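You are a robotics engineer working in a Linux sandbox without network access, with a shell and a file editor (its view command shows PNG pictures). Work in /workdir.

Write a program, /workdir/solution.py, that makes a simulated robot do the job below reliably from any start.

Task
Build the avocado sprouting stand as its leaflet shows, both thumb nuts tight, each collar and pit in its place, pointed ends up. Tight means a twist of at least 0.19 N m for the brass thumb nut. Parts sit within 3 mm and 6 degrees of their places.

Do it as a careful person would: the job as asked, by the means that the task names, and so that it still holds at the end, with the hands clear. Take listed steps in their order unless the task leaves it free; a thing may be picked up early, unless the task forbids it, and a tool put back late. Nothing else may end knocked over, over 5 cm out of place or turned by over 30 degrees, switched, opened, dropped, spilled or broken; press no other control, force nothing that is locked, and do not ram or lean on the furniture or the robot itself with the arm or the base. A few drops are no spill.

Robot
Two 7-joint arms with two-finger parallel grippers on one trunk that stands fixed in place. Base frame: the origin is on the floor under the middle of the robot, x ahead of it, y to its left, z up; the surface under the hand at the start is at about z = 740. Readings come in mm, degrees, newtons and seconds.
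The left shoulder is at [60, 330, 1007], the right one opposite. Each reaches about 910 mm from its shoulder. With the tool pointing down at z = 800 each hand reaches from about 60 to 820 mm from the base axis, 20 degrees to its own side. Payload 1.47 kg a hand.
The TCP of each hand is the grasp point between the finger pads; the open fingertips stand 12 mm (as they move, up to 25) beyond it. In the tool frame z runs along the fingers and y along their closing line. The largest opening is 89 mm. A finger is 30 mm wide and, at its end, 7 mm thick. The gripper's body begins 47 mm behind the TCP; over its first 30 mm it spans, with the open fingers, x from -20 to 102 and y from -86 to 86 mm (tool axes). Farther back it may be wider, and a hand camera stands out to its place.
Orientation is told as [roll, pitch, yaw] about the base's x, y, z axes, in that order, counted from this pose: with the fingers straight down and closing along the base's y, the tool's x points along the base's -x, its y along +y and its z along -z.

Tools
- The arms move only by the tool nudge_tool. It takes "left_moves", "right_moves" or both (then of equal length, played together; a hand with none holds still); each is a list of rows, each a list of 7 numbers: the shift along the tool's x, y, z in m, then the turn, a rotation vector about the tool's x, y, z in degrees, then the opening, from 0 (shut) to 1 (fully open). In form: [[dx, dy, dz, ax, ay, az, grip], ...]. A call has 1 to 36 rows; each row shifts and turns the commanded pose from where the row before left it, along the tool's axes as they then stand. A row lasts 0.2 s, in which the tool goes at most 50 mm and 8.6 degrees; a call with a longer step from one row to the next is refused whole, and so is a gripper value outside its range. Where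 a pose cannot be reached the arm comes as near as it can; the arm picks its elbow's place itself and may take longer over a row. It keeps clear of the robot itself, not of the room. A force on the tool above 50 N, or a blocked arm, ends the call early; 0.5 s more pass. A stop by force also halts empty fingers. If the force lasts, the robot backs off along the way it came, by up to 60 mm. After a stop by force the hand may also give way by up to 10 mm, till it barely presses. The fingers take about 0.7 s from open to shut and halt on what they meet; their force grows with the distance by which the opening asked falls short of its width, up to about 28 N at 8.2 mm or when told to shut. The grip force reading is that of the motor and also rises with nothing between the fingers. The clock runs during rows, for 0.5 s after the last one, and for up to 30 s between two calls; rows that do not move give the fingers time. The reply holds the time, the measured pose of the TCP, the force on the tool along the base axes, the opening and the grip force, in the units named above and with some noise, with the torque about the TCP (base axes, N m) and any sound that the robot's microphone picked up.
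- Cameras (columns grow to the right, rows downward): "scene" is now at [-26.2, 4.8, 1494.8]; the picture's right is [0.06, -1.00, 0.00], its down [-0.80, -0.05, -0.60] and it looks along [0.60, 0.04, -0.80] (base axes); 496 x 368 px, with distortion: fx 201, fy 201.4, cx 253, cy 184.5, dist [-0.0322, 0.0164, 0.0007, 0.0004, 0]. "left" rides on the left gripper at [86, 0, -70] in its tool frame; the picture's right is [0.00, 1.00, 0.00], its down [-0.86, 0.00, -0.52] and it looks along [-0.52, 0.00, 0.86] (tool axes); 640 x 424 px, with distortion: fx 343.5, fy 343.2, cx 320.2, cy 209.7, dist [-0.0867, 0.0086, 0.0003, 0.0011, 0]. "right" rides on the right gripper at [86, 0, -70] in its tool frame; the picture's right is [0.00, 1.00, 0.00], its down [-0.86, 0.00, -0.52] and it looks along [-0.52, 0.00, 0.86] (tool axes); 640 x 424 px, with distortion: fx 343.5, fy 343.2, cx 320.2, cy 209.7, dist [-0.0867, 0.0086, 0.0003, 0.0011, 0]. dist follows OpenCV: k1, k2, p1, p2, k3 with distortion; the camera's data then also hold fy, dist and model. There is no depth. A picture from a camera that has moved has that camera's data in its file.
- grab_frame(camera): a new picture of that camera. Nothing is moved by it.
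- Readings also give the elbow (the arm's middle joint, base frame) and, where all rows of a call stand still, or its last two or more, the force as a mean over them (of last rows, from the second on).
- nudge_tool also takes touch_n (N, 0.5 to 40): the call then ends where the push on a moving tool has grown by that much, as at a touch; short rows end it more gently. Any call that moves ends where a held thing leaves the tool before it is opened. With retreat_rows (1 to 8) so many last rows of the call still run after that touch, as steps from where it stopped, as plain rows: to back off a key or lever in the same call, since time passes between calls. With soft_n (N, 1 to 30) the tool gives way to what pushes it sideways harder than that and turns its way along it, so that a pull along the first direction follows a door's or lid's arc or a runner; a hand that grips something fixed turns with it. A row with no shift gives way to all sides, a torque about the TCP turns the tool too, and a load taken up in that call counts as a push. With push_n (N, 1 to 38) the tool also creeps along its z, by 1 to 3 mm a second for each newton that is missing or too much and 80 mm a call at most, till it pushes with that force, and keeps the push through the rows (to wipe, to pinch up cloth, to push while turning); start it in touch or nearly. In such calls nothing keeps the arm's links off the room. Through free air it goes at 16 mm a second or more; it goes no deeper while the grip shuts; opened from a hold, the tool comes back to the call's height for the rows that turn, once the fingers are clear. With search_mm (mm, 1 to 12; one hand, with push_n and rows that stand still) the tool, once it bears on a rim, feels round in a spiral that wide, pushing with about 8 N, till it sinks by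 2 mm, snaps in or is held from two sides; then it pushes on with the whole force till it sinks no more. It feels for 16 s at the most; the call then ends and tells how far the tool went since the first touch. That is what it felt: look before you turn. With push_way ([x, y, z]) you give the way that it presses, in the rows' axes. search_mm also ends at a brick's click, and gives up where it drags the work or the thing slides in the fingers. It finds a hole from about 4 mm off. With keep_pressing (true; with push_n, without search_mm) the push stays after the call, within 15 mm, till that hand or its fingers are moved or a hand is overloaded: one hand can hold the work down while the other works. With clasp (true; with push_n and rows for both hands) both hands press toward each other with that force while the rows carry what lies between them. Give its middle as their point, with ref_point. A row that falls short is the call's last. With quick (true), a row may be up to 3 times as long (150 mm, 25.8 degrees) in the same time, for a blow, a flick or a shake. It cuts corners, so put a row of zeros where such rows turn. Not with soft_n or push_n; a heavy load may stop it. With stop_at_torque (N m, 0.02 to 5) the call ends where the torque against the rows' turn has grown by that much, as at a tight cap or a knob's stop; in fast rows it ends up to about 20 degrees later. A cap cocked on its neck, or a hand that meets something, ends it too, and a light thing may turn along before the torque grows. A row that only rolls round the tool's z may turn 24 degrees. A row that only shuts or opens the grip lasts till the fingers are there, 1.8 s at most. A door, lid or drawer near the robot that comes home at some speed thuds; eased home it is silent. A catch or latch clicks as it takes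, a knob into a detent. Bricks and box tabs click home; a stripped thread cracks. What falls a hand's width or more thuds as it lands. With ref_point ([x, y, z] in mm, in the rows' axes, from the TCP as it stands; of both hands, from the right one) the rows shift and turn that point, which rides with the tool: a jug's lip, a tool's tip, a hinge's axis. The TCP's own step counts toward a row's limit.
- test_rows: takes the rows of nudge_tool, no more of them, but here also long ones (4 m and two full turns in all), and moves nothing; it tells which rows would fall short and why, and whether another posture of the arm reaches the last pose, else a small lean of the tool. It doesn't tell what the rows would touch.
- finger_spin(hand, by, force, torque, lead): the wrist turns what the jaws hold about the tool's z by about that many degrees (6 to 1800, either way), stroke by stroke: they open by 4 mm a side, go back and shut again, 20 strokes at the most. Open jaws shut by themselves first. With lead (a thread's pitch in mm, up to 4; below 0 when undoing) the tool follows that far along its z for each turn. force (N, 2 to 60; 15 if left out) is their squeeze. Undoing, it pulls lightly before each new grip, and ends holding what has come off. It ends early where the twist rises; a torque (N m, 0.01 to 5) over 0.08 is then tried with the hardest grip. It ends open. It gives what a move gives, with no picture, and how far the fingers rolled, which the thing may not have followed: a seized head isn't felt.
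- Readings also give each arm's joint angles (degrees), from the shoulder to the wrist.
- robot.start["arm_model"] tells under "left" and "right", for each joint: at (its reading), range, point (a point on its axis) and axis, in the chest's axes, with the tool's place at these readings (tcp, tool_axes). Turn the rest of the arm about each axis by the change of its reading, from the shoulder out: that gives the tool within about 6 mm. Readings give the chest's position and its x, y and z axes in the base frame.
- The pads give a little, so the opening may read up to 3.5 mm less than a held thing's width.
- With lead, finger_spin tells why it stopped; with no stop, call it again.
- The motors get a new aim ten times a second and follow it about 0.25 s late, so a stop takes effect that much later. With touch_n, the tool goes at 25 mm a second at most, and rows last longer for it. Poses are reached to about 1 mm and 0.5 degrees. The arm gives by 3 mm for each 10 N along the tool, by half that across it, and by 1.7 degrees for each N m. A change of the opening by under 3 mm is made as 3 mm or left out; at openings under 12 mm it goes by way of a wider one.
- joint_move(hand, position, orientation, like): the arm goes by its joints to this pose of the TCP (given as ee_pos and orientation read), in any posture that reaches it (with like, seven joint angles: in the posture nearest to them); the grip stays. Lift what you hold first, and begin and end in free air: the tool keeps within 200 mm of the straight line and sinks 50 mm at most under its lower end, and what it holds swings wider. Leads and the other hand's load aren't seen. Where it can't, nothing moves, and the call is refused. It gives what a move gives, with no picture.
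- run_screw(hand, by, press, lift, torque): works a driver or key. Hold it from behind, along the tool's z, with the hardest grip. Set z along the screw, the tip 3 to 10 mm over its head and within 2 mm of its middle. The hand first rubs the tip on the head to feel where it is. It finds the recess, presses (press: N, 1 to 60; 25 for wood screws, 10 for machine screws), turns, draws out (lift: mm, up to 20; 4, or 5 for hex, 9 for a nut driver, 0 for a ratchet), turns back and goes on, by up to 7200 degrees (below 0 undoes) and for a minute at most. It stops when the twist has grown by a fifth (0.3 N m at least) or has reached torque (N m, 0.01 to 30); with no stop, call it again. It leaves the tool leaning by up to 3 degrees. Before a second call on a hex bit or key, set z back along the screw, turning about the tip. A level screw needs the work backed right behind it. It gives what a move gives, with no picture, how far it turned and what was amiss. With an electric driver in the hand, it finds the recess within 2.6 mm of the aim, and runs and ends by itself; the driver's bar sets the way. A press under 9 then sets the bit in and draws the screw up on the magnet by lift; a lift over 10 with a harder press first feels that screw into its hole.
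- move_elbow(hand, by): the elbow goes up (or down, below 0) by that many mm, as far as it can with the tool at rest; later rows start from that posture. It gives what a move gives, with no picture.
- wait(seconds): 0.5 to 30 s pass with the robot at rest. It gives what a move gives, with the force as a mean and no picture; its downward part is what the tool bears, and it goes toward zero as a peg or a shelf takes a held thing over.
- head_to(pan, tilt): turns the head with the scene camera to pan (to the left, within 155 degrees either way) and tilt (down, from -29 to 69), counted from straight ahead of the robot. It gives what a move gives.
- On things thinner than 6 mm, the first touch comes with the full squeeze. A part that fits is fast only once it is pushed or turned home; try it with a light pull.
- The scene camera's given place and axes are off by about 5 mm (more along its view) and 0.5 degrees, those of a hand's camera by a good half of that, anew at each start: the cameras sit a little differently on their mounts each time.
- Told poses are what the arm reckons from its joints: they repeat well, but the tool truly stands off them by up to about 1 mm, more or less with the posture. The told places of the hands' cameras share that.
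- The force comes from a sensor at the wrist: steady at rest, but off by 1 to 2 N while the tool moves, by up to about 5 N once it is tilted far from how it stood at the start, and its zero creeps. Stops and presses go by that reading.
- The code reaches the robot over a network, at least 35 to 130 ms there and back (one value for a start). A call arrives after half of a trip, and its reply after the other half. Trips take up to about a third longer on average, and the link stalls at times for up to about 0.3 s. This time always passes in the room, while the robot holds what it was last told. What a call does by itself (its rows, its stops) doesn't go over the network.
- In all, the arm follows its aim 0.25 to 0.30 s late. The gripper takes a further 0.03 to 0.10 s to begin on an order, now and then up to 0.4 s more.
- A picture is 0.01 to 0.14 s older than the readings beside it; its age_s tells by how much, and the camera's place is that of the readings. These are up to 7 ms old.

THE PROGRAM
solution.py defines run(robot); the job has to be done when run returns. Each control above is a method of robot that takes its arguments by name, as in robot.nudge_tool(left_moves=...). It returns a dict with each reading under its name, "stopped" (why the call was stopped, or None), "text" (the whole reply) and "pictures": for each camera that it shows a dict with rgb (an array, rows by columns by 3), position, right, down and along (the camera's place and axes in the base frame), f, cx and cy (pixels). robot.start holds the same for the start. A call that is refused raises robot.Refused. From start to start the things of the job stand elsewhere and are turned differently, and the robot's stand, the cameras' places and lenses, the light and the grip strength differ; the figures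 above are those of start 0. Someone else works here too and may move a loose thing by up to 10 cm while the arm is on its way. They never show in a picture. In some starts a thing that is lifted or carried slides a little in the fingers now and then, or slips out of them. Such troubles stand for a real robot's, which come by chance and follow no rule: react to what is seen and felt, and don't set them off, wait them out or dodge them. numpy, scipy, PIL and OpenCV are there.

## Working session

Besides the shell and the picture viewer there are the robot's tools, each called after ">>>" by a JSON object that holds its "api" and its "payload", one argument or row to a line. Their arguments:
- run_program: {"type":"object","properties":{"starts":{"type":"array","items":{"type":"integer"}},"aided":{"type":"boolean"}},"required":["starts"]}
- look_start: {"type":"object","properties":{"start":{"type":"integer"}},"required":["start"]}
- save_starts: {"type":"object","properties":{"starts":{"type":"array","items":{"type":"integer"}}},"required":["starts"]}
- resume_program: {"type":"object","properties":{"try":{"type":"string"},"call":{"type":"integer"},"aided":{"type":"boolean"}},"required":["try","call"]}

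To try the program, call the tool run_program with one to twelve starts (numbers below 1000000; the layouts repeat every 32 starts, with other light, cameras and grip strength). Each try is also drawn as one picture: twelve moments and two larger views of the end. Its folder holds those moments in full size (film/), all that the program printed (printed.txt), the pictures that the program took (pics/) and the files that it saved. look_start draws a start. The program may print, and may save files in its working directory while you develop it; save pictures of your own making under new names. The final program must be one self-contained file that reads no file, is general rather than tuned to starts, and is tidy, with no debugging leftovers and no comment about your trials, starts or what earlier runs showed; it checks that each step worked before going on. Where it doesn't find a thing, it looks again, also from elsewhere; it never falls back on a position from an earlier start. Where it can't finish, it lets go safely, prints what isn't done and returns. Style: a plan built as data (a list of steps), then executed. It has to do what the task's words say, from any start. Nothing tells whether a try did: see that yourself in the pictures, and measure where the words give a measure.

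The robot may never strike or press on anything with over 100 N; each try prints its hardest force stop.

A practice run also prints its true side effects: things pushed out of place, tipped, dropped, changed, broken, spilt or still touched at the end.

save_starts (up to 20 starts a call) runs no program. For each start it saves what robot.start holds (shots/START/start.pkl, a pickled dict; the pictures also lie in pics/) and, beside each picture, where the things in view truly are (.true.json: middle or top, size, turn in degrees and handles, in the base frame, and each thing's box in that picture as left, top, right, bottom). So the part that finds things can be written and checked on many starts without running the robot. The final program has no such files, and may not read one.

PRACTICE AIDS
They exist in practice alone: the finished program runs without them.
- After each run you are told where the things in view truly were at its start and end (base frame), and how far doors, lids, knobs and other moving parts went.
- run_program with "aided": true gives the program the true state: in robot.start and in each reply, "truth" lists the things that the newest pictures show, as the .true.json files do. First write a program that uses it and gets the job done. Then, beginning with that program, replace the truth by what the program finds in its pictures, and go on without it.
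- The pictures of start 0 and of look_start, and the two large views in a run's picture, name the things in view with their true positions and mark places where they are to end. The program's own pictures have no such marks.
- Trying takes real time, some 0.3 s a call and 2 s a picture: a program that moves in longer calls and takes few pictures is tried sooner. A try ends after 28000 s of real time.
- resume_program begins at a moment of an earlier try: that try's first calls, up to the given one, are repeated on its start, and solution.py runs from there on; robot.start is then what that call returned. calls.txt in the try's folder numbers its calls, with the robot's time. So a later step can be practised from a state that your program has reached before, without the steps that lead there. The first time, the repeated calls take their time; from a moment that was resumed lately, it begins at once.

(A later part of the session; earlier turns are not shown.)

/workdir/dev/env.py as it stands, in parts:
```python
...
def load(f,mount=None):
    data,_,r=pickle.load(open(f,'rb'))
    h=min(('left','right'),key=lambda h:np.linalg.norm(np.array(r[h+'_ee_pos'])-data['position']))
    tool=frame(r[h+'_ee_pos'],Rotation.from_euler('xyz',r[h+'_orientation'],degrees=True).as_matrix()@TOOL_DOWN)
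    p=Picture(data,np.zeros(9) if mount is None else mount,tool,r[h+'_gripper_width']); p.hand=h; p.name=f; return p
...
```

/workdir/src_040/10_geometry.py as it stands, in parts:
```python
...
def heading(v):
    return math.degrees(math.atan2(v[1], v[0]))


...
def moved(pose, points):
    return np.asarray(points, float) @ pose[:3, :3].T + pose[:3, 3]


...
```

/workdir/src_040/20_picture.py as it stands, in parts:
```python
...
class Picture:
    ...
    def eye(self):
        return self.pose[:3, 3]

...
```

```bash
cd /workdir && cat src/05_sizes.py src/60_scene.py
```

```text
# ---------------------------------------------------------------- sizes (mm)
# Each part's frame stands at the middle of its foot, with z along its height.

TABLE = 740.0
BASE_HEIGHT = 22.0
POST_X = 130.0
VASE_X = 78.0
STAKE_SPOT = (39.0, 21.0)
TENON = 15.0
POST_SHOULDER = 73.0
POST_HEIGHT = 92.0
RAIL_THICKNESS = 9.0
RAIL_Z = BASE_HEIGHT - TENON + POST_SHOULDER
RAIL_TOP = RAIL_Z + RAIL_THICKNESS
VASE_Z = 16.0
VASE_HEIGHT = 100.0
BORE = 23.75
SPIGOT = 8.0
COLLAR_HEIGHT = 18.0
COLLAR_Z = VASE_Z + VASE_HEIGHT - SPIGOT
PIT_Z = COLLAR_Z + 4.5
PIT_BELLY = 17.0
PIT_PROFILE = ((-0.4, 3), (0.7, 6.6), (2.9, 10.5), (6, 13.8), (10, 16.3), (14, 17.4), (17, 17.6), (21, 17.2), (26, 15.7),
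               (31, 13.1), (36, 9.4), (40, 5.3), (42.7, 1.5))
STAKE_Z = 6.0
STAKE_LENGTH = 200.0
THREAD = 6.0
PIT_DROP = 0.8
RIM_ROOM = 1.2
TURNING_ROOM = 10.0
SHOVE = 40.0
HOLDER_FLOOR = 5.0
RACK_SEATS = {"bare": (-10.0, 0.0, 48.0), "sprouted": (50.0, 0.0, 48.0), "stake": (86.0, 0.0, 12.0)}

FULL_OPENING = 88.8
ARM_SPAN = 648.9
WRIST_BACK = 246.8
WRIST_ASIDE = 76.0
CAMERA_SEAT = np.array([86.0, 0.0, -70.0])
# ---------------------------------------------------------------- what stands where


class Thing:
    """Something on the table; a part has a goal in the base's frame once it is built in.

    The rail's pose is upright even if it is overturned, which only its stake hole tells.
    """

    def __init__(self, kind, pose, doubtful=False):
        self.kind, self.pose = kind, pose
        self.goal = None
        self.doubtful, self.lost, self.overturned = doubtful, False, False
        self.bounded = None

    @property
    def movable(self):
        return self.goal is None and self.kind in STOCK and not self.lost

    def bounds(self):
        """The lowest and highest corner of a box around each of its solids."""
        if self.bounded is not self.pose:
            corners = [moved(self.pose, solid.corners) for solid in self.kind.solids]
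            self.boxes, self.bounded = [(points.min(0), points.max(0)) for points in corners], self.pose
        return self.boxes


class Scene:
    def __init__(self, places=()):
        self.places = places
        self.things = []
        self.shadows = []
        self.base = None
        self.table = None
        self.clutter = np.zeros((0, 2))
        self.slid = {kind: np.zeros(3) for kind in (BASE, RACK, HOLDER)}

    def add(self, kind, pose, doubtful=False):
        self.things.append(Thing(kind, pose, doubtful))
        return self.things[-1]

    def loose(self, kind):
        return [thing for thing in self.things if thing.kind is kind and thing.goal is None]

    def riders(self, board):
        """The things that are built into the base or stand in the rack or the posts' holder."""
        if board is self.base:
            return [thing for thing in self.things if thing.goal is not None]
        return [thing for thing in self.things if thing is not board and board.kind in (RACK, HOLDER)
                and board.kind.solids[0].distance(thing.pose[None, :3, 3], board.pose) < -2]

    def forget(self, part):
        """Drop a thing from the scene. With one that stands in the rack, the rack and all in it go: it may have been shifted.

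        A part leaves a shadow, which the hands keep clear of till the part is found again or that spot has been looked at.
        """
        loads = [[rack, *self.riders(rack)] for rack in self.loose(RACK)]
        for thing in next((load for load in loads if part in load), [part]):
            self.things.remove(thing)
            thing.lost = True
            if thing.kind in STOCK:
                self.shadows.append(thing)

    def carry(self, thing, pose):
        """Give a thing a new pose; all that rides on it goes along."""
        change = pose @ inverse(thing.pose)
        for rider in self.riders(thing):
            rider.pose = change @ rider.pose
        thing.pose = pose

    @contextlib.contextmanager
    def carried(self, board, pose):
        """The scene as it would be with a board at another pose."""
        poses = {thing: thing.pose for thing in self.things}
        self.carry(board, pose)
        try:
            yield
        finally:
            for thing, before in poses.items():
                thing.pose = before

    def boards(self, part):
        """The boards near a part that can be slid away from it."""
        near = self.distances(moved(part.pose, [(0, 0, part.kind.middle)]), part, 110.0)
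        return [thing for thing, distance in near.items() if thing.kind in self.slid and -2 < distance < 110]

    def astray(self, board, step=0.0):
        """By how much a board that is no part of the stand has been slid too far to be left there, after a further step."""
        return 0.0 if board is self.base else max(0.0, float(np.linalg.norm(self.slid[board.kind] + step)) - SHOVE - 1)

    @contextlib.contextmanager
    def filled(self, places):
        """The scene as it will be once these places are filled."""
        things, self.things = self.things, list(self.things)
        for place in places:
            for part in self.loose(place.kind)[:1]:
                self.things.remove(part)
            self.add(place.kind, self.base.pose @ place.goal).goal = place.goal
        try:
            yield
        finally:
            self.things = things

    def distances(self, points, without=None, within=25.0):
        """How far the points keep from each thing that is near them."""
        x, y, z = np.ascontiguousarray(points.T)
        least, most = points.min(0) - within, points.max(0) + within
        result = {}
        for thing in self.things + self.shadows:
            for solid, (low, high) in zip(thing.kind.solids, thing.bounds()) if thing is not without else ():
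                if (high > least).all() and (low < most).all():
                    near = ((z < high[2] + within) & (x > low[0] - within) & (x < high[0] + within)
                            & (y > low[1] - within) & (y < high[1] + within))
                    if near.any():
                        result[thing] = min(result.get(thing, within), solid.distance(points[near], thing.pose))
        return result

    def clearance(self, points, without=None):
        return min([points[:, 2].min() - TABLE, 25.0, *self.distances(points, without).values()])

    def headroom(self, forearm, without=None):
        """How far a forearm at this pose keeps from all things."""
        corners = moved(forearm, FOREARM.corners)
        least, most = corners.min(0) - 25, corners.max(0) + 25
        return min([25.0] + [FOREARM.distance(moved(thing.pose, thing.kind.cloud), forearm) for thing in self.things + self.shadows
                             if thing is not without and any((high > least).all() and (low < most).all() for low, high in thing.bounds())])

    def inland(self, points):
        """How far the points keep from the table's edge."""
        return min(cv2.pointPolygonTest(self.table, tuple(map(float, point[:2])), True) for point in points)

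    def neighbours(self, poses, without):
        """The loose parts near any of these poses, the nearest first."""
        near = self.distances(np.array([pose[:3, 3] + 30 * UP for pose in poses]), without, 130.0)
        return sorted((thing for thing, distance in near.items() if thing.movable and distance < 130), key=near.get)

    def views(self, pictures, subject, reach=150):
        """The pictures, for finding a thing near where it is known to be."""
        own = (BASE, RAIL) if subject is self.base else ()
        screens = [thing for thing in self.things if thing is not subject and gap(thing.pose, subject.pose) < 400
                   and not (thing.kind in own and thing.goal is not None)]
        return Views(pictures, *[(middle - reach, middle + reach) for middle in subject.pose[:2, 3]], screens)

    def built(self, kind):
        return [thing for thing in self.things if thing.kind is kind and thing.goal is not None]

    def kind_of(self, thing):
        """A thing's kind; the base with its rail on is seen and gripped as the stand."""
        return STAND if thing is self.base and self.built(RAIL) else thing.kind

    def occupant(self, place):
        return next((thing for thing in self.things if thing.goal is place.goal), None)

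    def search(self, views, kind, *supposed):
        """The likeliest pose of a part that may have fallen anywhere, also onto the stand or into it, as (pose, merit)."""
        if kind is STAKE and self.built(RAIL):
            pose, merit = views.leaning_stake(self.base.pose)
            if merit > kind.seen + 0.2:
                return pose, merit
        seats = [self.base.pose @ place.goal for place in self.places if place.kind.layer == kind.layer and not self.occupant(place)]
        for thing in self.things:
            misleading = thing.movable or thing.kind.layer == kind.layer or kind is STAKE
            if misleading and not any(thing.pose is pose for pose in supposed):
                views.hide(thing.kind.shape(thing.pose))
        self.keep_on_table(views)
        poses = [*supposed, *seats, *views.resting_poses(kind, TABLE)]
        views.keep_within(moved(self.base.pose, BASE.solids[0].corners[:4])[:, :2], -5)
        for level in (BASE_HEIGHT, RAIL_TOP)[:1 + len(self.built(RAIL))]:
            poses += views.resting_poses(kind, TABLE + level)
        near = [pose for pose in poses if any(gap(pose, other) < 40 for other in supposed)]
        pose, merit = views.likeliest(kind, near)
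        if merit > kind.seen + 0.4:
            return pose, merit
        return max((pose, merit), views.likeliest(kind, [far for far in poses if not any(far is other for other in near)]), key=second)

    def missing(self, kind):
        return STOCK.get(kind, 1) - sum(thing.kind is kind for thing in self.things)

    def incomplete(self):
        return any(self.missing(kind) > 0 for kind in STOCK)

    def chart(self, pictures):
        """The pictures, for finding things on the table's top in front of the leaflet."""
        views = Views(pictures)
        if self.base is None:
            self.table = views.table_top()
        self.keep_on_table(views)
        for pose in () if self.loose(LEAFLET) else views.find_leaflet():
            for leaflet in (pose, *views.leaflets_beside(pose)):
                self.add(LEAFLET, leaflet)
            self.keep_on_table(views)
        return views

    def keep_on_table(self, views):
        views.keep_within(self.table, -15)
        for leaflet in self.loose(LEAFLET):
            views.hide(LEAFLET.shape(leaflet.pose))
            views.keep_off(leaflet.pose, (-215, 215), (15, 400))

    def take_stock(self, pictures, mirages=None):
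        """Find all that is not known yet. Gives the new parts.

        A later search is told what has proved false. It also looks for parts that have fallen over,
        and supposes the rack to hold what it does not show clearly.
        """
        views, known = self.chart(pictures), len(self.things)
        for thing in self.things:
            if thing.kind is not REST:
                views.hide(thing.kind.shape(thing.pose))

        def note(kind, search):
            for pose in search(self.missing(kind)) if self.missing(kind) > 0 else ():
                if not any(other.kind is kind and gap(pose, other.pose) < 15 for other in mirages or ()):
                    self.add(kind, pose)
                    if kind is not RACK:
                        views.hide(kind.shape(pose))

        def in_rack(kind, seat):
            seats = [frame((*moved(rack.pose, RACK_SEATS[seat])[:2], TABLE + RACK_SEATS[seat][2])) for rack in self.loose(RACK)]
            fits = [Views(pictures).fit(kind, pose, (10, 10, 0.01, 0.01, 0.01, 10)) for pose in seats]
            return best_of(fits, 0.3) or (seats if mirages is not None else [])

        note(RAIL, lambda count: views.find_rail())
        note(POST, lambda count: views.find(POST, TABLE + HOLDER_FLOOR, count))
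        posts = [post.pose for post in self.loose(POST)]
        if len(posts) == 2 and gap(*posts) < 65:
            note(HOLDER, lambda count: [flat(*(posts[0] + posts[1])[:2, 3] / 2, TABLE, heading(posts[1][:3, 3] - posts[0][:3, 3]))])
        note(RACK, lambda count: views.find_rack())
        for name in ("bare", "sprouted"):
            note(PITS[name], lambda count: in_rack(PITS[name], name))
        note(STAKE, lambda count: in_rack(STAKE, "stake"))
        for rack in self.loose(RACK):
            views.hide(RACK.shape(rack.pose))
        note(PITS["leafy"], lambda count: best_of(views.lying_poses(PITS["leafy"]), 0.2))
        for kind in COLLARS.values():
            note(kind, lambda count: views.find(kind))
        note(NUT, lambda count: views.find(NUT, count=count))
        note(REST, lambda count: views.find(REST, yaws=BOARD_YAWS))
        note(VASE, lambda count: views.find(VASE, count=count))
        for kind in () if mirages is None else STOCK:
            note(kind, lambda count: best_of([self.search(self.chart(pictures), kind)], 0.6))
        for rest in self.loose(REST):
            views.hide(REST.shape(rest.pose))
        self.clutter = views.clutter()
        found = [thing for thing in self.things[known:] if thing.movable]
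        for part in found:
            part.doubtful = mirages is not None
        return found
```

```bash
cd /workdir && cat src/70_planning.py
```

```text
# ---------------------------------------------------------------- planning

TIP_IN_VIEW = (-20, -10, 0, 10, 20, 30, 60)
DETOURS = ((0, 0, 0), (0, 120, 0), (0, -70, 0), (0, 0, 45), (45, 0, 0))
THIN = STAKE, POST, PITS["sprouted"], PITS["leafy"]
HANDLES = {RAIL: (0, 20, 39), RACK: (0, 20, 40, 60, 80), BASE: (0, 20, 40, 60, 80), HOLDER: (0, 30), STAND: (120, 135)}


def grip_on(kind, pitch, along=0.0, lying=False):
    """The tool's pose in a part's frame when it holds the part with this pitch."""
    cos, sin = math.cos(math.radians(pitch)), abs(math.sin(math.radians(pitch)))
    aside = -np.clip(pitch / 4, -7, 7) if kind.height < 30 else 0.0
    if lying:
        along += math.copysign(max(0.0, 10 * sin + 15 * cos + 0.5 - kind.width / 2), pitch)
    turn = tool_turn(0, pitch)
    return frame((along, 0, kind.low + 10 * cos + (15 - abs(aside)) * sin) - turn @ (aside, 0, finger_reach(kind.width) - 10), turn)


def pinch_on(kind, pitch, aside, inset, skew=0.0):
    """Like grip_on, with the part's middle this far from the pads' centre line and from their end."""
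    turn = rotation((skew, 0, 0)) @ tool_turn(0, pitch)
    return frame((0, 0, kind.middle) - turn @ (aside, 0, finger_reach(kind.width) - 1.5 - inset), turn)


def grip_across(kind, pitch, height, depth):
    """Like grip_on, for a part on its side: at this height on it, with the pads reaching so far past its axis at the most."""
    turn = tool_turn(0, pitch)
    along = math.copysign(max(0.0, 10 * abs(turn[0, 2]) + 15 * abs(turn[2, 2]) - depth), pitch)
    return frame((along, 0, height) - turn @ (0, 0, finger_reach(kind.width) - 10), turn)


def either_way(sizes):
    return [value for size in sizes for value in sorted({size, -size}, reverse=True)]


def cheapest(options):
    return min(filter(None, options), key=lambda option: option.cost, default=None)


def tightness(distances):
    """What it costs to pass things at these distances."""
    return sum((12 - room) ** 2 / 10 + 20 / room - 20 / 12 if room >= 0.5 else math.inf for room in distances if room < 12)


class Grip:
    """A way to hold a part: the tool's pose in the part's frame, the turns about its axis to try and a cost of its own."""

    def __init__(self, tool, turns, cost=0.0, only_carries=False):
        self.tool, self.turns, self.cost = tool, turns, cost
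        self.sets_upright = not only_carries and tool[2, 2] < -0.1 and abs(tool[2, 1]) < 0.1


@functools.lru_cache(maxsize=None)
def grips(kind, posture):
    if kind in HANDLES:
        return [Grip(flat(0, 0, higher, turn) @ grip_on(kind, pitch, along), (0,), (abs(along) - HANDLES[kind][0]) / 4 + 10 * higher)
                for higher in (0, 2) for along in either_way(HANDLES[kind]) for turn in (0, 180)
                for pitch in either_way((0, 15, 30, 45) if kind is STAND else (0, 15))]
    turns = range(0, 360, 90 if kind.sides else 10 if posture == 1 else 15)
    pitches = (60, 50, 70, 40, 80) if posture else (0, 10, 20, 30, 40)
    if kind.layer == "pit":
        pitches = (*pitches, 100, 110, 120, 130, 140, 150) if posture else (40, 50, 60, 70) if kind is PITS["leafy"] else pitches
        behind_leaves = (40, 50) if kind is PITS["leafy"] else ()
        return [Grip(pinch_on(kind, pitch, -np.sign(pitch * (90 - abs(pitch))) * (15 - inset), inset, skew), turns,
                     cost + abs(skew) + 40 * (pitch in behind_leaves) + 5 * (pitch < 10))
                for inset, skews, cost in ((2.7, (0,), 0), (1.2, (0,), 20), (2.7, (15, 30), 10), (-0.3, (0,), 50))
                for skew in either_way(skews) if posture or not skew for pitch in either_way(pitches)]
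    if posture and kind.height < 30:
        turning = [Grip(pinch_on(kind, pitch, aside, 3.0), turns, abs(aside)) for aside in either_way((0, 4, 8, 11))
                   for pitch in either_way((55, 60, 35, 30, 90) if posture == 1 else (150, 145, 125, 120))]
        return turning + [Grip(kind.rest(2) @ grip.tool, turns) for grip in grips(kind, 0) if posture == 2]
    if kind is STAKE:
        raising = [Grip(frame((0, 0, -24 * lying)) @ grip_on(kind, pitch, lying=lying), turns,
                        60 * (lying > posture) + 50 * (pitch not in TIP_IN_VIEW))
                   for lying in (False, True)[posture > 0:] for pitch in either_way(range(30 * lying, 71, 10))]
    else:
        raising = [Grip(grip_on(kind, pitch, lying=posture > 0), turns) for pitch in either_way(pitches)]
    heights = kind.middle + {POST: 17, VASE: 32, STAKE: 42}.get(kind, 0) * np.array(either_way((0, 1, 2) if kind is STAKE else (0, 1)))
    depths = {kind.width / 2 - 0.5: 0, **{POST: {5.0: 15, -1.0: 25}, VASE: {5.0: 15}}.get(kind, {})}
    return raising + [Grip(grip_across(kind, pitch, height, depth), turns, cost + abs(height - kind.middle) / 4, only_carries=True)
                      for depth, cost in depths.items() if posture for height in heights for pitch in either_way((90, 70, 110, 50, 130))]


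class Stance:
    """One way for a hand to be at a part: the tool's pose, how wide the fingers are and which way they leave."""

    def __init__(self, cost, turn, tool, opening, way):
        self.cost, self.turn, self.tool, self.opening, self.way = cost, turn, tool, opening, way


class Move:
    """How one hand takes a part up and sets it down, in its place (final) or on the table. The other hand may fetch it for this one."""

    def __init__(self, part, goal, hand, grip, pick, place):
        self.part, self.goal, self.hand, self.grip, self.pick, self.place = part, goal, hand, grip, pick, place
        self.cost = grip.cost + pick.cost + place.cost
        self.final, self.fetch = True, None


class Planner:
    EASY = 70.0
    HOPELESS = 170.0

    def __init__(self, scene, hands):
        self.scene, self.hands = scene, hands
        self.answers = {}

    def rise(self, part, pose):
        """How far a part has to go up from a pose to be free."""
        cloud = moved(pose, part.kind.core)
        return next((z for z in range(10, 130, 4) if self.scene.clearance(cloud + z * UP, part) > 8), 130)

    def in_the_way(self, part, pose):
        """The loose parts that lie in or over a part's room at this pose. What only touches it where it is does not count."""
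        cloud = moved(pose, part.kind.core) + np.arange(0, 90, 8)[:, None, None] * UP
        touching = self.scene.distances(cloud[0], part) if pose is part.pose else {}
        return [thing for thing, distance in self.scene.distances(cloud[1:].reshape(-1, 3), part).items()
                if distance < min(touching.get(thing, 0.0), 0.0) - 1 and thing.movable and thing.pose[2, 3] > pose[2, 3] - thing.kind.width
                and not (part.kind is RAIL and thing.kind in COLLARS.values())]

    def crowding(self, part, pose, tool, opening, way):
        """What it costs to bring the gripper this way to this pose and to close it there."""
        sweep = np.array([0, 12, 30, 60])[:, None, None] * way
        points = moved(tool, gripper_cloud(round(opening))) + sweep
        room = [3 * (points[0, :, 2].min() - TABLE - 1)]
        for thing, distance in self.scene.distances(points.reshape(-1, 3), part, 16.0).items() if room[0] > 0.5 else ():
            if distance > 2 and thing.kind in THIN:
                cloud = (moved(thing.pose, thing.kind.cloud) - sweep).reshape(-1, 3)
                distance = min(distance, *(solid.distance(cloud, tool) for solid in GRIPPER_SOLIDS))
            room.append(distance - 2 * (thing.goal is None))
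        if part.kind is PITS["leafy"]:
            room.append(part.kind.solids[-1].distance(points.reshape(-1, 3), pose))
        if part.kind.height > 60:
            room.append(part.kind.solids[-1 - (part.kind is PITS["leafy"])].distance(
                points[:, -len(GRIPPER_BODY):].reshape(-1, 3), pose) + 4)
        if min(room) < 0.5 or self.scene.clearance(moved(tool, gripper_cloud(round(part.kind.width))), part) < -0.6:
            return math.inf
        return tightness(room)

    def reachable(self, hand, pose, grip, rise):
        """The turns in which a hand can hold a part at this pose and lift it, each as (effort, turn, tool), the easiest first."""
        options = []
        for turn in grip.turns:
            tool = pose @ flat(0, 0, 0, turn) @ grip.tool
            slant = angle_between(tool[:3, 2], -UP)
            if slant < (82 if tool[2, 3] > TABLE + 150 else 72):
                spare, twist = hand.spare_reach(shifted(tool, rise * UP)), abs(hand.twist(tool))
                if spare > 4 and twist < (150 if slant < 25 else 110):
                    options.append(((slant / 12) ** 2 + (twist / 60) ** 2 + 60 / spare, turn, tool))
        return sorted(options, key=lambda option: option[0])

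    def stance(self, hand, part, pose, grip, rise, limit):
        """The best stance of a hand at a part in this pose that costs less than limit, or None."""
        question = hand, part, pose.tobytes(), grip, tuple(thing.pose.tobytes() for thing in self.scene.things if thing is not part)
        tried, best = self.answers.get(question, (0.0, None))
        if not best and limit > tried:
            bound = limit
            for effort, turn, tool in self.reachable(hand, pose, grip, rise):
                effort += tightness([self.scene.headroom(hand.forearm(tool), part)]) if effort < bound - 0.5 else 0.0
                for room, narrowness in ((22, 0), (12, 3)):
                    opening = min(part.kind.width + room, FULL_OPENING)
                    for way in (UP, -tool[:3, 2])[:1 + (tool[2, 2] > -0.99)]:
                        if effort + narrowness < bound - 0.5:
                            cost = effort + narrowness + self.crowding(part, pose, tool, opening, way)
                            if cost < bound:
                                best, bound = Stance(cost, turn, tool, opening, way), cost
            self.answers[question] = limit, best
        return best if best and best.cost < limit else None

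    def transfer(self, part, goal, upright_tool=False, limit=HOPELESS):
        """The best way to take a part from where it is to a goal with one hand, or None."""
        if self.in_the_way(part, part.pose) or self.in_the_way(part, goal):
            return None
        rises = self.rise(part, part.pose), self.rise(part, goal)
        best = None
        for grip in grips(part.kind, posture_of(part.pose)):
            usable = tilt(goal) > 45 or grip.sets_upright and (grip.tool[2, 2] < -0.999 or not upright_tool)
            for hand in self.hands if usable else ():
                pick = self.stance(hand, part, part.pose, grip, rises[0], limit - grip.cost)
                place = pick and self.stance(hand, part, goal, grip, rises[1], limit - grip.cost - pick.cost)
                if place:
                    best = Move(part, goal, hand, grip, pick, place)
                    limit = best.cost
        return best

    def handover(self, rail, goal):
        """The best way for one hand to fetch the overturned rail and for the other to bring it to a goal, or None."""

        def ways(pose):
            rise = self.rise(rail, pose)
            for hand, grip in itertools.product(self.hands, grips(RAIL, 0)):
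                stance = grip.tool[2, 2] < -0.999 and self.stance(hand, rail, pose, grip, rise, self.HOPELESS)
                if stance:
                    yield Move(rail, goal, hand, grip, stance, stance)

        pairs = [(fetch, move) for fetch, move in itertools.product(ways(rail.pose), ways(goal)) if fetch.hand is not move.hand
                 and fetch.grip.tool[0, 0] * move.grip.tool[0, 0] > 0 and abs(fetch.grip.tool[0, 3] - move.grip.tool[0, 3]) > 55]
        if not pairs or self.in_the_way(rail, rail.pose) or self.in_the_way(rail, goal):
            return None
        fetch, move = min(pairs, key=lambda pair: pair[0].cost + pair[1].cost)
        move.fetch, move.cost = fetch, (fetch.cost + move.cost) / 2
        return move

    def hardship(self, part, limit=HOPELESS):
        """What it costs at the least to take a part up; the limit if that is not less."""
        rise = self.rise(part, part.pose)
        for grip in () if self.in_the_way(part, part.pose) else grips(part.kind, posture_of(part.pose)):
            for hand in self.hands:
                stance = self.stance(hand, part, part.pose, grip, rise, limit - grip.cost)
                limit = grip.cost + stance.cost if stance else limit
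        return limit

    def can_be_taken(self, part, limit=HOPELESS):
        return self.hardship(part, limit) < limit

    def misplacement(self, board, step=0.0):
        """What it costs if a board stands near the table's edge after a step, or so that it has to be slid back in the end."""
        astray = self.scene.astray(board, step)
        return 30 * (astray > 0) + astray + max(0.0, 150 - self.scene.inland(board.pose[None, :3, 3] + step)) / 5

    def shove(self, board, measure, worth):
        """The slide of a board that brings a measure of hardship lowest, if that is under worth; or None."""
        start, load = board.pose, [board, *self.scene.riders(board)]
        cloud = moved(start, board.kind.solids[0].cloud(5))
        present = self.scene.distances(cloud, board)
        best = None
        for length, way in itertools.product((SHOVE / 2, SHOVE, 1.7 * SHOVE, 2.5 * SHOVE), range(0, 360, 30)):
            step = length * compass(way)
            goal = shifted(start, step)
            swept = self.scene.distances(np.vstack([cloud + step * share for share in (0.25, 0.5, 0.75, 1)]), board)
            rest = length / 4 + self.misplacement(board, step)
            if (rest < worth and self.scene.inland(goal[None, :3, 3]) > 50
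                    and all(room > min(present.get(thing, 4), 4) - 0.5 for thing, room in swept.items() if thing not in load)):
                with self.scene.carried(board, goal):
                    rest += measure(worth)
                move = rest < worth and self.slide(board, goal)
                if move:
                    best, worth, move.final, move.cost = move, rest, False, move.cost + rest
        return best

    def slide(self, board, goal):
        """The best way to grip a board and slide it to a goal, or None."""
        best, limit = None, self.HOPELESS
        held = Thing(STAND, board.pose) if self.scene.kind_of(board) is STAND else board
        for grip in grips(held.kind, 0):
            for hand in self.hands:
                pick = self.stance(hand, held, board.pose, grip, 0, limit - grip.cost)
                with self.scene.carried(board, goal):
                    place = pick and self.stance(hand, held, goal, grip, 0, limit - grip.cost - pick.cost)
                if place:
                    best = Move(board, goal, hand, grip, pick, place)
                    limit = best.cost
        return best

    def pressing(self, part, pose):
        """The best way to press on a built-in part with the shut fingers, or None."""
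        moves = []
        for hand, roll in itertools.product(self.hands, either_way((0, 20, 30, 40))):
            slant = tool_turn(0, 0, roll)
            grip = Grip(frame(part.kind.height * UP - slant @ (0, -6 * np.sign(roll), finger_reach(0)), slant), range(0, 360, 15))
            for effort, turn, tool in self.reachable(hand, pose, grip, 40):
                effort += tightness([self.scene.headroom(hand.forearm(tool), part)]) + self.crowding(part, pose, tool, 0, UP)
                stance = Stance(effort / 2, turn, tool, 0.0, UP)
                moves.append(effort < self.HOPELESS and Move(part, pose, hand, grip, stance, stance))
        return cheapest(moves)

    @staticmethod
    def rests(part, posture, x, y):
        """The poses in which a part may be set down at a spot. A small one that is turned over is let go of just above it."""
        lift = TURNING_ROOM * (posture != posture_of(part.pose) and part.kind.height < 30)
        yaws = range(0, 360, 45) if posture == 1 else (heading(part.pose[:, 0]),)
        return [flat(x, y, TABLE + lift, yaw) @ part.kind.rest(posture) for yaw in yaws]

    def free_spots(self, part, posture, shun):
        """Poses on the open table, far from those to shun, where a part can be set down; the roomiest first."""
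        spots = []
        for x in range(360, 721, 40):
            for y in range(-400, 401, 40):
                bare = (np.linalg.norm(self.scene.clutter - (x, y), axis=1) > 90).all()
                far = all(gap(frame((x, y, 0)), other) > 150 for other in shun)
                for pose in self.rests(part, posture, x, y) if bare and far else ():
                    cloud = moved(pose, part.kind.cloud)
                    room = min([self.scene.inland(cloud[::5]) - 30, 70, *self.scene.distances(cloud, part, 70.0).values()])
                    if room > 15:
                        spots.append((pose, room - math.hypot(x - 500, y) / 12))
        return [pose for pose, _ in sorted(spots, key=second, reverse=True)]

    def aside(self, part, onward, shun=(), limit=math.inf):
        """A move to a free spot on the table, with the cost of going on from there; None if that is not under the limit.

        A fallen part is turned toward upright on the way. Where that is hard, it may be carried as it lies.
        """
        present = posture_of(part.pose)
        best = self.relay(part, max(present - 1, int(not part.kind.stands)), onward, shun, limit)
        if present and part.kind.stands and (not best or best.cost > self.EASY):
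            return self.relay(part, present, onward, shun, best.cost - 35 if best else limit) or best
        return best

    def relay(self, part, posture, onward, shun, limit):
        start, found, least = part.pose, [], self.hardship(part) + 20
        for spot in self.free_spots(part, posture, shun)[:120] if least < min(limit, self.HOPELESS) else ():
            part.pose = spot
            rest = onward()
            part.pose = start
            move = rest is not None and self.transfer(part, spot, limit=min(limit - rest - 20, self.HOPELESS))
            if move:
                move.final, move.cost = False, move.cost + rest + 20
            if move or rest is not None and least + rest > limit - 20:
                found.append(move)
            if len(found) > 5 or move and move.cost < self.EASY:
                break
        return cheapest(found)

    def unblocked(self, parts, own_move, places=(), depth=2):
        """The best move that one of these parts has or, if it has no good one, the move of a thing that is in its way."""
        best = cheapest(map(own_move, parts))
        for part in parts if depth and (not best or best.cost > 2 * self.EASY) else ():
            for other in self.scene.neighbours((part.pose, *places), part)[:4]:
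                self.scene.things.remove(other)
                freed = own_move(part)
                self.scene.things.append(other)
                if freed and (not best or freed.cost + 40 < best.cost):
                    shun = part.pose, freed.goal, self.scene.base.pose
                    best = cheapest([best, self.unblocked([other], lambda thing: self.aside(thing, lambda: freed.cost, shun),
                                                          depth=0 if best else depth - 1)])
            present = self.hardship(part)
            for board in self.scene.boards(part) if present > self.EASY and (not best or best.part is part or not best.part.kind.stands) else ():
                best = self.shove(board, lambda limit: self.hardship(part, limit), present - 30) or best
        return best

    def next_move(self, parts, goal, upright_tool):
        """The move that best brings one of these parts nearer to the goal, straight or by way of the table."""

        def onward(part):
            posture = posture_of(part.pose)
            if posture and part.kind.height < 30:
                turns = (self.transfer(part, pose) for pose in self.rests(part, posture - 1, *part.pose[:2, 3]))
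                return next((move.cost + 30 * posture for move in turns if move and move.cost < self.EASY), None)
            move = self.transfer(part, goal, upright_tool)
            return move and move.cost

        def own_move(part):
            move = self.transfer(part, goal, upright_tool)
            if move and move.cost < self.EASY or self.in_the_way(part, goal):
                return move
            return self.aside(part, lambda: onward(part), limit=move.cost if move else math.inf) or move

        self.answers.clear()
        if parts[0].overturned:
            return self.unblocked(parts, lambda rail: self.handover(rail, goal), (goal,))
        return cheapest(self.transfer(part, goal, upright_tool, self.EASY) for part in parts) or self.unblocked(parts, own_move, (goal,))

    def room_making(self, places):
        """A move for a part that the growing stand would hem in, or None."""
        base = self.scene.base
        self.answers.clear()

        def remoteness(_):
            tools = [base.pose @ place.goal @ frame((0, 0, 30), TOOL_DOWN) for place in places if place.kind is NUT]
            return 4 * max(0.0, 40 - min(max(hand.spare_reach(tool) for hand in self.hands) for tool in tools))

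        nearer = remoteness(0) > 120 and self.shove(base, remoteness, remoteness(0))
        if nearer:
            return nearer
        for part in [thing for thing in self.scene.things if thing.movable]:
            first = next(index for index, place in enumerate(places) if place.kind is part.kind)

            def onward():
                with self.scene.filled(places[:first]):
                    move = self.transfer(part, base.pose @ places[first].goal, part.kind is NUT)
                return move and move.cost

            cloud = moved(part.pose, part.kind.cloud)
            if BASE.solids[0].distance(cloud, base.pose) < 90:
                with self.scene.filled(places[:first]):
                    free = self.can_be_taken(part, self.EASY / 2) and STAND_ROOM.distance(cloud, base.pose) > 0
                move = not free and self.unblocked([part], lambda thing: self.aside(thing, onward))
                if move:
                    return move
        return None

    def route(self, hand, goal):
        """Poses that take a hand, with what it holds, to a goal over all that is in the way.

        A detour tells how far the way is drawn toward the robot at first, midway and at last.
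        """
        cloud = np.vstack([gripper_cloud(width) for width in {round(hand.opening), round(hand.opening if hand.part else hand.asked)}])
        if hand.part:
            cloud = np.vstack([cloud, moved(hand.hold, hand.part.kind.cloud)])

        def clearance(pose):
            return min(self.scene.clearance(moved(pose, cloud), hand.part), self.scene.headroom(hand.forearm(pose), hand.part) + 8)

        start, spare = hand.aim, 90 if hand.strained else 15
        leaving, arriving = (min(16.0, clearance(pose) - 1) for pose in (start, goal))
        lowest = max(start[2, 3], goal[2, 3])
        best = -math.inf, None
        for height, (first, midway, last) in itertools.product(np.arange(lowest, max(1240, lowest + 1), 25), DETOURS):
            up, down = hand.climb(start, height, spare, first), hand.climb(goal, height, spare, last)[::-1]
            middle = shifted(hand.line(up[-1], down[0], count=2)[0], (-midway, 0, 0))
            across = [up[-1], hand.within_reach(hand.clear_of_shoulder(middle), spare), down[0]]
            slack = 0.0
            for corners, need, worst in ((up, leaving, -11.0), (across, 16.0, -math.inf), (down, arriving, -math.inf)):
                for pose in hand.through(corners, 15.0):
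                    if slack > best[0]:
                        slack = min(slack, max(clearance(pose) - need, worst))
            if slack > best[0]:
                best = slack, up + across + down
            if slack == 0:
                break
        if best[0] < -12:
            raise Trouble("there is no free way for the hand")
        return hand.through(best[1])
```

```bash
cd /workdir && cat > dev/t_dist.py <<'P'
import sys; sys.argv=sys.argv[:1]
__name__='x'; exec(open('/workdir/dev/t_plan.py').read())
def latest(s):
    for f in sorted(glob.glob('/workdir/runs/0[2-9]*/s00.pkl'),reverse=True)+sorted(glob.glob('/workdir/runs/01[4-9]*/s00.pkl'),reverse=True)+glob.glob('/workdir/scenes/*/s00.pkl'):
        if int(f.split('start')[-1].split('/')[0])%32==s: return f
out={}
for s in range(32):
    f=latest(s)
    if not f: print(s,'none'); continue
    d=pickle.load(open(f,'rb')); out[s]=d
    T={}
    for n,v in d['things']: T.setdefault(n,[]).append(v['pose'])
    lf=T['LEAFLET'][0][:2,3]; rk=T['RACK'][0][:2,3]; l=T['leafy'][0] if 'leafy' in T else np.eye(4)
    print(s,f.split('/')[-2],len(d['things']),'leaflet',lf.round(),'base',(T['BASE'][0][:2,3]-[0,lf[1]]).round(),'rack',(rk-[0,lf[1]]).round(),'leafy',(moved(l,(0,0,17))[:2]-[0,lf[1]]).round(),round(heading(l[:3,2])))
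pickle.dump(out,open('/workdir/dev/layouts.pkl','wb'))
P
python dev/t_dist.py
```

```text
0 039_start320 20 leaflet [805.  43.] base [647. -13.] rack [ 743. -304.] leafy [ 514. -300.] 19
1 039_start321 20 leaflet [812.  75.] base [634. -72.] rack [ 746. -288.] leafy [763.  64.] -90
2 039_start322 21 leaflet [803.  15.] base [649. -25.] rack [ 723. -315.] leafy [ 486. -300.] 55
3 039_start323 21 leaflet [807.  90.] base [646.  -0.] rack [ 715. -265.] leafy [368. -52.] -90
4 032_start260 21 leaflet [777.  28.] base [636. -11.] rack [ 754. -293.] leafy [ 799. -256.] 110
5 026_start229 21 leaflet [813.  -5.] base [634.   6.] rack [ 678. -288.] leafy [ 591. -184.] 171
6 032_start262 20 leaflet [810. -19.] base [641.  14.] rack [ 740. -278.] leafy [732. -94.] 106
7 032_start263 20 leaflet [ 804. -108.] base [630. -16.] rack [ 714. -294.] leafy [ 783. -316.] -82
8 026_start232 21 leaflet [805. -43.] base [654.  25.] rack [ 731. -309.] leafy [ 798. -415.] -124
9 025_start201 20 leaflet [805.  39.] base [646.   0.] rack [ 747. -286.] leafy [ 356. -235.] 91
10 032_start266 20 leaflet [806.  38.] base [646.   3.] rack [ 734. -261.] leafy [ 923. -229.] 48
11 026_start235 21 leaflet [802. -37.] base [646.  64.] rack [ 725. -261.] leafy [ 459. -202.] 145
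12 026_start236 21 leaflet [805. -93.] base [681. 153.] rack [ 737. -216.] leafy [608. -86.] -90
13 025_start205 21 leaflet [803.  -7.] base [618.  13.] rack [ 733. -268.] leafy [738. -74.] 82
14 026_start238 21 leaflet [805. -59.] base [634. -11.] rack [ 766. -323.] leafy [ 696. -207.] -96
15 026_start239 20 leaflet [812.  -1.] base [672. -24.] rack [ 703. -293.] leafy [361.   1.] 89
16 027_start240 21 leaflet [808. -49.] base [665. -61.] rack [ 718. -346.] leafy [ 828. -389.] 114
17 027_start241 21 leaflet [815. -71.] base [625.  16.] rack [ 739. -291.] leafy [724. -30.] 94
18 027_start242 20 leaflet [802. -58.] base [652.  25.] rack [ 729. -288.] leafy [ 643. -291.] 94
19 027_start243 20 leaflet [806. -11.] base [636.   6.] rack [ 732. -299.] leafy [ 850. -242.] -129
20 027_start244 21 leaflet [805. -61.] base [643.  21.] rack [ 712. -283.] leafy [ 664. -343.] -90
21 027_start245 21 leaflet [805.  -8.] base [633.  39.] rack [ 725. -284.] leafy [ 670. -280.] -107
22 027_start246 21 leaflet [807.  76.] base [641. -10.] rack [ 741. -270.] leafy [ 844. -286.] -116
23 030_start247 21 leaflet [813.  85.] base [636.   7.] rack [ 727. -293.] leafy [641. 315.] 45
24 030_start248 20 leaflet [812. -35.] base [646.  76.] rack [ 718. -209.] leafy [433. -31.] 100
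25 037_start313 20 leaflet [802. -20.] base [645.  11.] rack [ 741. -274.] leafy [ 640. -210.] 43
26 030_start250 21 leaflet [804.  62.] base [ 657. -106.] rack [ 746. -392.] leafy [ 380. -278.] -57
27 030_start251 21 leaflet [812.  78.] base [646.  12.] rack [ 742. -273.] leafy [ 631. -328.] 109
28 039_start316 20 leaflet [810.  53.] base [634. -21.] rack [ 744. -288.] leafy [745. -66.] -79
29 039_start317 20 leaflet [811. -38.] base [629.  27.] rack [ 724. -261.] leafy [ 836. -308.] 118
30 039_start318 21 leaflet [811.  90.] base [680.  17.] rack [ 747. -301.] leafy [362. -87.] 90
31 039_start319 20 leaflet [806. 204.] base [646. -13.] rack [ 742. -298.] leafy [ 824. -394.] -84
```

```bash
cd /workdir && cat dev/tail.py | cut -c1-260; cat src/90_plan.py; ls runs/039_start323/*.pkl | grep -v "/p[0-9]" | tr '\n' ' '
```

```text
# ======== development only
import pickle, time, traceback
_LOG=open('log.txt','w')
def log(*a): print(*a,file=_LOG,flush=True)
np.set_printoptions(precision=1,suppress=True,linewidth=200)
NAME={id(v):k for k,v in list(globals().items()) if isinstance(v,Kind)}; NAME.update({id(v):k for d in (COLLARS,PITS) for k,v in d.items()})
_N={'call':0,'pic':0,'B':None}
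def six(T): return np.r_[T[:3,3],rotation_vector(T[:3,:3])]
_call=Link.call
def call(self,control,**a):
    r=_call(self,control,**a); _N['call']+=1
    h=a.get('hand') or ('left' if 'left_moves' in a else 'right')
    o={k:(np.round(v,2).tolist() if k=='push_way' else v) for k,v in a.items() if 'moves' not in k and k not in('hand','like','position','orientation')}
    hand=[x for x in _N['B'].hands if x.name==h][0]
    log(f"  #{_N['call']} t{r['time_s']:.0f} {h[0]} {control[:6]} n{len(a.get(h+'_moves',[]))} {o or ''} p{hand.pose[:3,3]} a{tool_angles(hand.pose[:3,:3])} F{np.array(r[h+'_ft_force'])} w{r[h+'_gripper_width']}",('STOP '+str(r['stopped']).replace('the force o
    if control=='finger_spin' and not _N.get('fs'): _N['fs']=1; log(r['text'].replace('\n',' | '), [k for k in r if not k.startswith(('left','right'))])
    extra=[l for l in r['text'].split('\n') if not l.startswith(('left_','right_','time_s','chest','head'))and l.strip()]
    if extra and ('push_n' in a or control=='finger_spin' or any('sound' in l or 'hear' in l for l in extra)): log('      ',' | '.join(extra)[:500], 'M',r[h+'_moment'])
    return r
Link.call=call
_picture=Hand.picture
def picture(self):
    p=_picture(self); _N['call']+=1; _N['pic']+=1; p.n=_N['pic']
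    pickle.dump(dict(rgb=p.rgb,told=p.told,told_tool=p.told_tool,focal=p.focal,centre=p.centre,distortion=p.distortion,mount=p.mount.copy(),opening=p.opening,hand=self.name,
        truth=_N.get('truth'),call=_N['call'],held=(NAME[id(self.part.kind)],self.hold) if self.part else None,things=[(NAME[id(t.kind)],t.pose,t.goal) for t in _N['B'].scene.things]),open('p%03d.pkl'%p.n,'wb'))
    return p
Hand.picture=picture
_grab=None
def _wrap(cls,name,before=None,after=None):
    f=getattr(cls,name)
    def g(self,*a,**k):
        if before: before(self,*a,**k)
        r=f(self,*a,**k)
        if after: after(self,r,*a,**k)
        return r
    setattr(cls,name,g)
def _spy(s,r,*a):
    _N['B']=s; g=r.grab_frame
    def grab(**k):
        x=g(**k); _N['truth']=x.get('truth'); return x
    try: r.grab_frame=grab
    except Exception as e: log('nospy',e)
_wrap(Builder,'__init__',before=_spy)
_KIND={NAME[id(v)]:v for v in [*[v for v in list(globals().values()) if isinstance(v,Kind)],*COLLARS.values(),*PITS.values()]}
def _dump(b,st,tag='s'):
    i=list(PARTS.values()).index(st); _N['step']=i; log('STEP',i,list(PARTS)[i],'t%.1f'%b.link.reply['time_s'],'cpu %.0f'%time.process_time())
    th=[(NAME[id(t.kind)],{k:v for k,v in vars(t).items() if k not in('kind','bounded','boxes')}) for t in b.scene.things]
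    pickle.dump(dict(t=b.link.reply['time_s'],things=th,table=b.scene.table,clutter=b.scene.clutter,slid={NAME[id(k)]:v for k,v in b.scene.slid.items()},hands=[dict(mount=h.mount,seats=h.seats,aim=h.aim,asked=h.asked) for h in b.hands]),open(tag+'%02d.pkl'%i,'
def _load(b,blob):
    import base64
    d=pickle.loads(base64.b64decode(blob)); b.scene.table=d['table']; b.scene.clutter=d.get('clutter',b.scene.clutter); _N['on']=True; b.scene.slid.update({_KIND[k]:v for k,v in d.get('slid',{}).items()})
    for n,v in d['things']:
        t=b.scene.add(_KIND[n],v['pose']); vars(t).update(v)
        if t.goal is not None: t.goal=[p.goal for p in PARTS.values() if p.kind is t.kind and np.allclose(p.goal,t.goal)][0]
        if n=='BASE': b.scene.base=t
    for h,v in zip(b.hands,d['hands']): vars(h).update(v); h.aim=v.get('aim',h.pose)
_wrap(Builder,'build_in',before=_dump)
_wrap(Scene,'take_stock',before=lambda s,*a,**k:_N.update(on=False),after=lambda s,r,*a,**k:(_N.update(on=True),log('STOCK',[(NAME[id(t.kind)],*t.pose[:3,3].round().astype(int).tolist()) for t in s.things if t.goal is None],[h.mount for h in _N['B'].hands])))
_wrap(Builder,'lower',before=lambda s,h,t,*d,**k:(_N.update(pk=0),log('    home',(t@inverse(h.hold))[:3,3])),after=lambda s,r,h,t,*d,**k:log('LOWER',NAME[id(h.part.kind)],r,'pecks',_N['pk'],(h.pose@h.hold-t)[:3,3],'tilt %.1f'%angle_between((h.pose@h.hold)[:3,2
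_np=next_peck
def next_peck(m): _N['pk']+=1; return _np(m)
def _tt(p):
    th=_N.get('truth'); th=th['things'] if isinstance(th,dict) else th or []
    c=moved(p.pose,(0,0,p.kind.middle)); key={'STAKE':'stake','NUT':'nut','VASE':'glass','POST':'post','RAIL':'vase rail'}.get(NAME[id(p.kind)],NAME[id(p.kind)])
    t=sorted([t for t in th if key in t['name']],key=lambda t:np.linalg.norm(c-t['centre']))
    return 'TRUE t%s %s'%(t[0]['tilt'],t[0]['centre']) if t else ''
_wrap(Builder,'poise',after=lambda s,r,h,t:log('POISE',r,(h.pose@h.hold@frame((0,0,17))-t@frame((0,0,17)))[:3,3].round(2).tolist(),'lean',np.degrees((h.pose@h.hold)[:2,2]),'seat',t[:3,3],'nominal',(t-s.scene.base.pose@list(PARTS.values())[_N['step']].goal)[:2,
_wrap(Builder,'sits_right',after=lambda s,r,p,P,l:log('SITS',NAME[id(p.kind)],bool(r),len(P),(p.pose-s.scene.base.pose@p.goal)[:3,3],'tilt %.1f'%tilt(p.pose),np.degrees(p.pose[:2,2]),_tt(p)))
_wrap(Builder,'examine',after=lambda s,r,p:log('EXAMINED',NAME[id(p.kind)],r,'OVERTURNED'*p.overturned,p.pose[:3,3],p.pose[:3,2],_tt(p)))
def _lf(tag):
    def f(v,r,kind,pose,*a,**k):
        if _N.get('on') and len(v.pictures)<=3:
            c=(0,0,kind.low); log(f"    {tag} {NAME[id(kind)]} p{[p.n for p in v.pictures]} ag{r[1]:.2f} at{r[0][:3,3]} d{moved(r[0],c)-moved(pose,c)} r{rotation_vector(r[0][:3,:3]@pose[:3,:3].T)}")
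    return f
_wrap(Views,'study',after=_lf('study')); _wrap(Views,'measure',after=lambda v,r,k,*a:_lf('meas')(v,r,k,*a) if k in(BASE,STAND) else None)
_wrap(Builder,"measure_hold",after=lambda s,r,h,p,*a:log(f"    hold p{p.n} {a} ag{r[1]:.2f}",as_six(inverse(h.pad())@r[0]@inverse(h.hold)@h.pad())))
_st=Builder.sight_tip
def _sight(s,h,p,*a):
    a0=(p.tool@h.hold)[:3,3]; _st(s,h,p,*a); log(f'    tip p{p.n}',(p.tool@h.hold)[:3,3]-a0,'from hole',((p.tool@h.hold)[:3,3]-moved(s.scene.base.pose,(*STAKE_SPOT,RAIL_TOP))))
Builder.sight_tip=_sight
_lm=(lambda s,m,*a:log('  NO MOVE') if not m else log(f"  MOVE {NAME[id(m.part.kind)]} {m.part.pose[:3,3]} {m.hand.name} final={m.final} to {m.goal[:3,3]} cost {m.cost:.0f}",*[f'{tool_angles(x.tool[:3,:3]).round()} c{x.cost:.0f}' for x in (m.pick,m.place)]))
_wrap(Planner,'next_move',after=_lm); _wrap(Planner,'room_making',after=_lm)
_wrap(Planner,'pressing',after=_lm); _wrap(Builder,'put_back',before=lambda b:log('PUT BACK',b.scene.slid[RACK],b.scene.slid[HOLDER]))
_wrap(Builder,'make_room',before=lambda b:_dump(b,b.scene.places[0],'r'))
import sys
_wrap(Builder,'recover',before=lambda b:log(traceback.format_exc()) if sys.exc_info()[0] not in (None,Trouble) else None)
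_init=Trouble.__init__
def _ti(self,*a): log('TROUBLE',*a); _init(self,*a)
Trouble.__init__=_ti
PLAN[:]=[(n,(lambda b,*x,f=a.__name__:getattr(b,f)(*x)),x) for n,a,x in PLAN]
_run=run
def run(robot):
    try: _run(robot); log('END t%.0f cpu %.0f pics %d'%(_N['B'].link.reply['time_s'],time.process_time(),_N['pic']))
    except Exception:
        log(traceback.format_exc()); print(traceback.format_exc()[-90:])
    try:
        r=robot.grab_frame(camera='scene'); th=r.get('truth')
        if th:
            th=th['things'] if isinstance(th,dict) else th
            pickle.dump(th,open('truth_end.pkl','wb'))
    except Exception as e: log('notruth',e)
# ---------------------------------------------------------------- the plan


class Place:
    """Where a part belongs, in the base's frame.

    depth: how far it goes down from where it can first meet a rim. push: the force that ends its way down.
    slack: how near to its seat it has to get. thread: how much further it is screwed. lean: how aslant it may look there.
    """

    def __init__(self, kind, spot, depth=0.0, push=0.0, slack=2.5, thread=0.0, lean=5.5):
        self.kind, self.goal, self.depth, self.push = kind, frame(spot), depth, push
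        self.slack, self.thread, self.lean = slack, thread, lean


ENDS = {"NEW": -POST_X, "IN LEAF": POST_X}
LABELS = {"NEW": -VASE_X, "SPROUTED": 0.0, "IN LEAF": VASE_X}
PIT_PLACES = {f"the {name} pit": Place(kind, (x, 0, PIT_Z), lean=4.3) for (name, kind), x in zip(PITS.items(), LABELS.values())}
PARTS = {
    **{f"the post at the {end} end": Place(POST, (x, 0, BASE_HEIGHT - TENON), TENON, 10) for end, x in ENDS.items()},
    "the rail": Place(RAIL, (0, 0, RAIL_Z), POST_HEIGHT - POST_SHOULDER, 3),
    **{f"the thumb nut at the {end} end": Place(NUT, (x, 0, RAIL_TOP), 5, 4, thread=THREAD, lean=12) for end, x in ENDS.items()},
    **{f"the vase at {label}": Place(VASE, (x, 0, VASE_Z), RAIL_TOP - VASE_Z, 5) for label, x in LABELS.items()},
    **{f"the {name} collar": Place(kind, (x, 0, COLLAR_Z), SPIGOT + 2, 5) for (name, kind), x in zip(COLLARS.items(), LABELS.values())},
    **PIT_PLACES,
    "the stake": Place(STAKE, (*STAKE_SPOT, STAKE_Z), RAIL_TOP - STAKE_Z, 3, slack=4),
}

PLAN = [
    ("finding the base and the parts", Builder.survey, ()),
    ("making room around the base", Builder.make_room, ()),
    *[(name, Builder.build_in, (place,)) for name, place in PARTS.items()],
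    ("putting back what was slid aside", Builder.put_back, ()),
    *[(f"pressing on {name}", Builder.press_home, (place,)) for name, place in PARTS.items() if place.kind is NUT],
    ("the last check", Builder.check_all, (list(PIT_PLACES.values()),)),
]


def run(robot):
    builder = Builder(robot, list(PARTS.values()))
    pending = list(PLAN)
    try:
        while pending:
            builder.step, action, arguments = pending[0]
            action(builder, *arguments)
            pending.pop(0)
        print("The stand is built.")
    except MISHAPS as trouble:
        print(f"Stopped because {trouble}. Not done: {', '.join(name for name, _, _ in pending)}.")
    finally:
        with contextlib.suppress(*MISHAPS):
            builder.clear_off()
runs/039_start323/r00.pkl runs/039_start323/s00.pkl runs/039_start323/s01.pkl runs/039_start323/s02.pkl runs/039_start323/s03.pkl runs/039_start323/s04.pkl runs/039_start323/s05.pkl runs/039_start323/s06.pkl runs/039_start323/s07.pkl runs/039_start323/s08.pkl runs/039_start323/s09.pkl runs/039_start323/s10.pkl runs/039_start323/s11.pkl runs/039_start323/s12.pkl runs/039_start323/s13.pkl runs/039_start323/s14.pkl 
```

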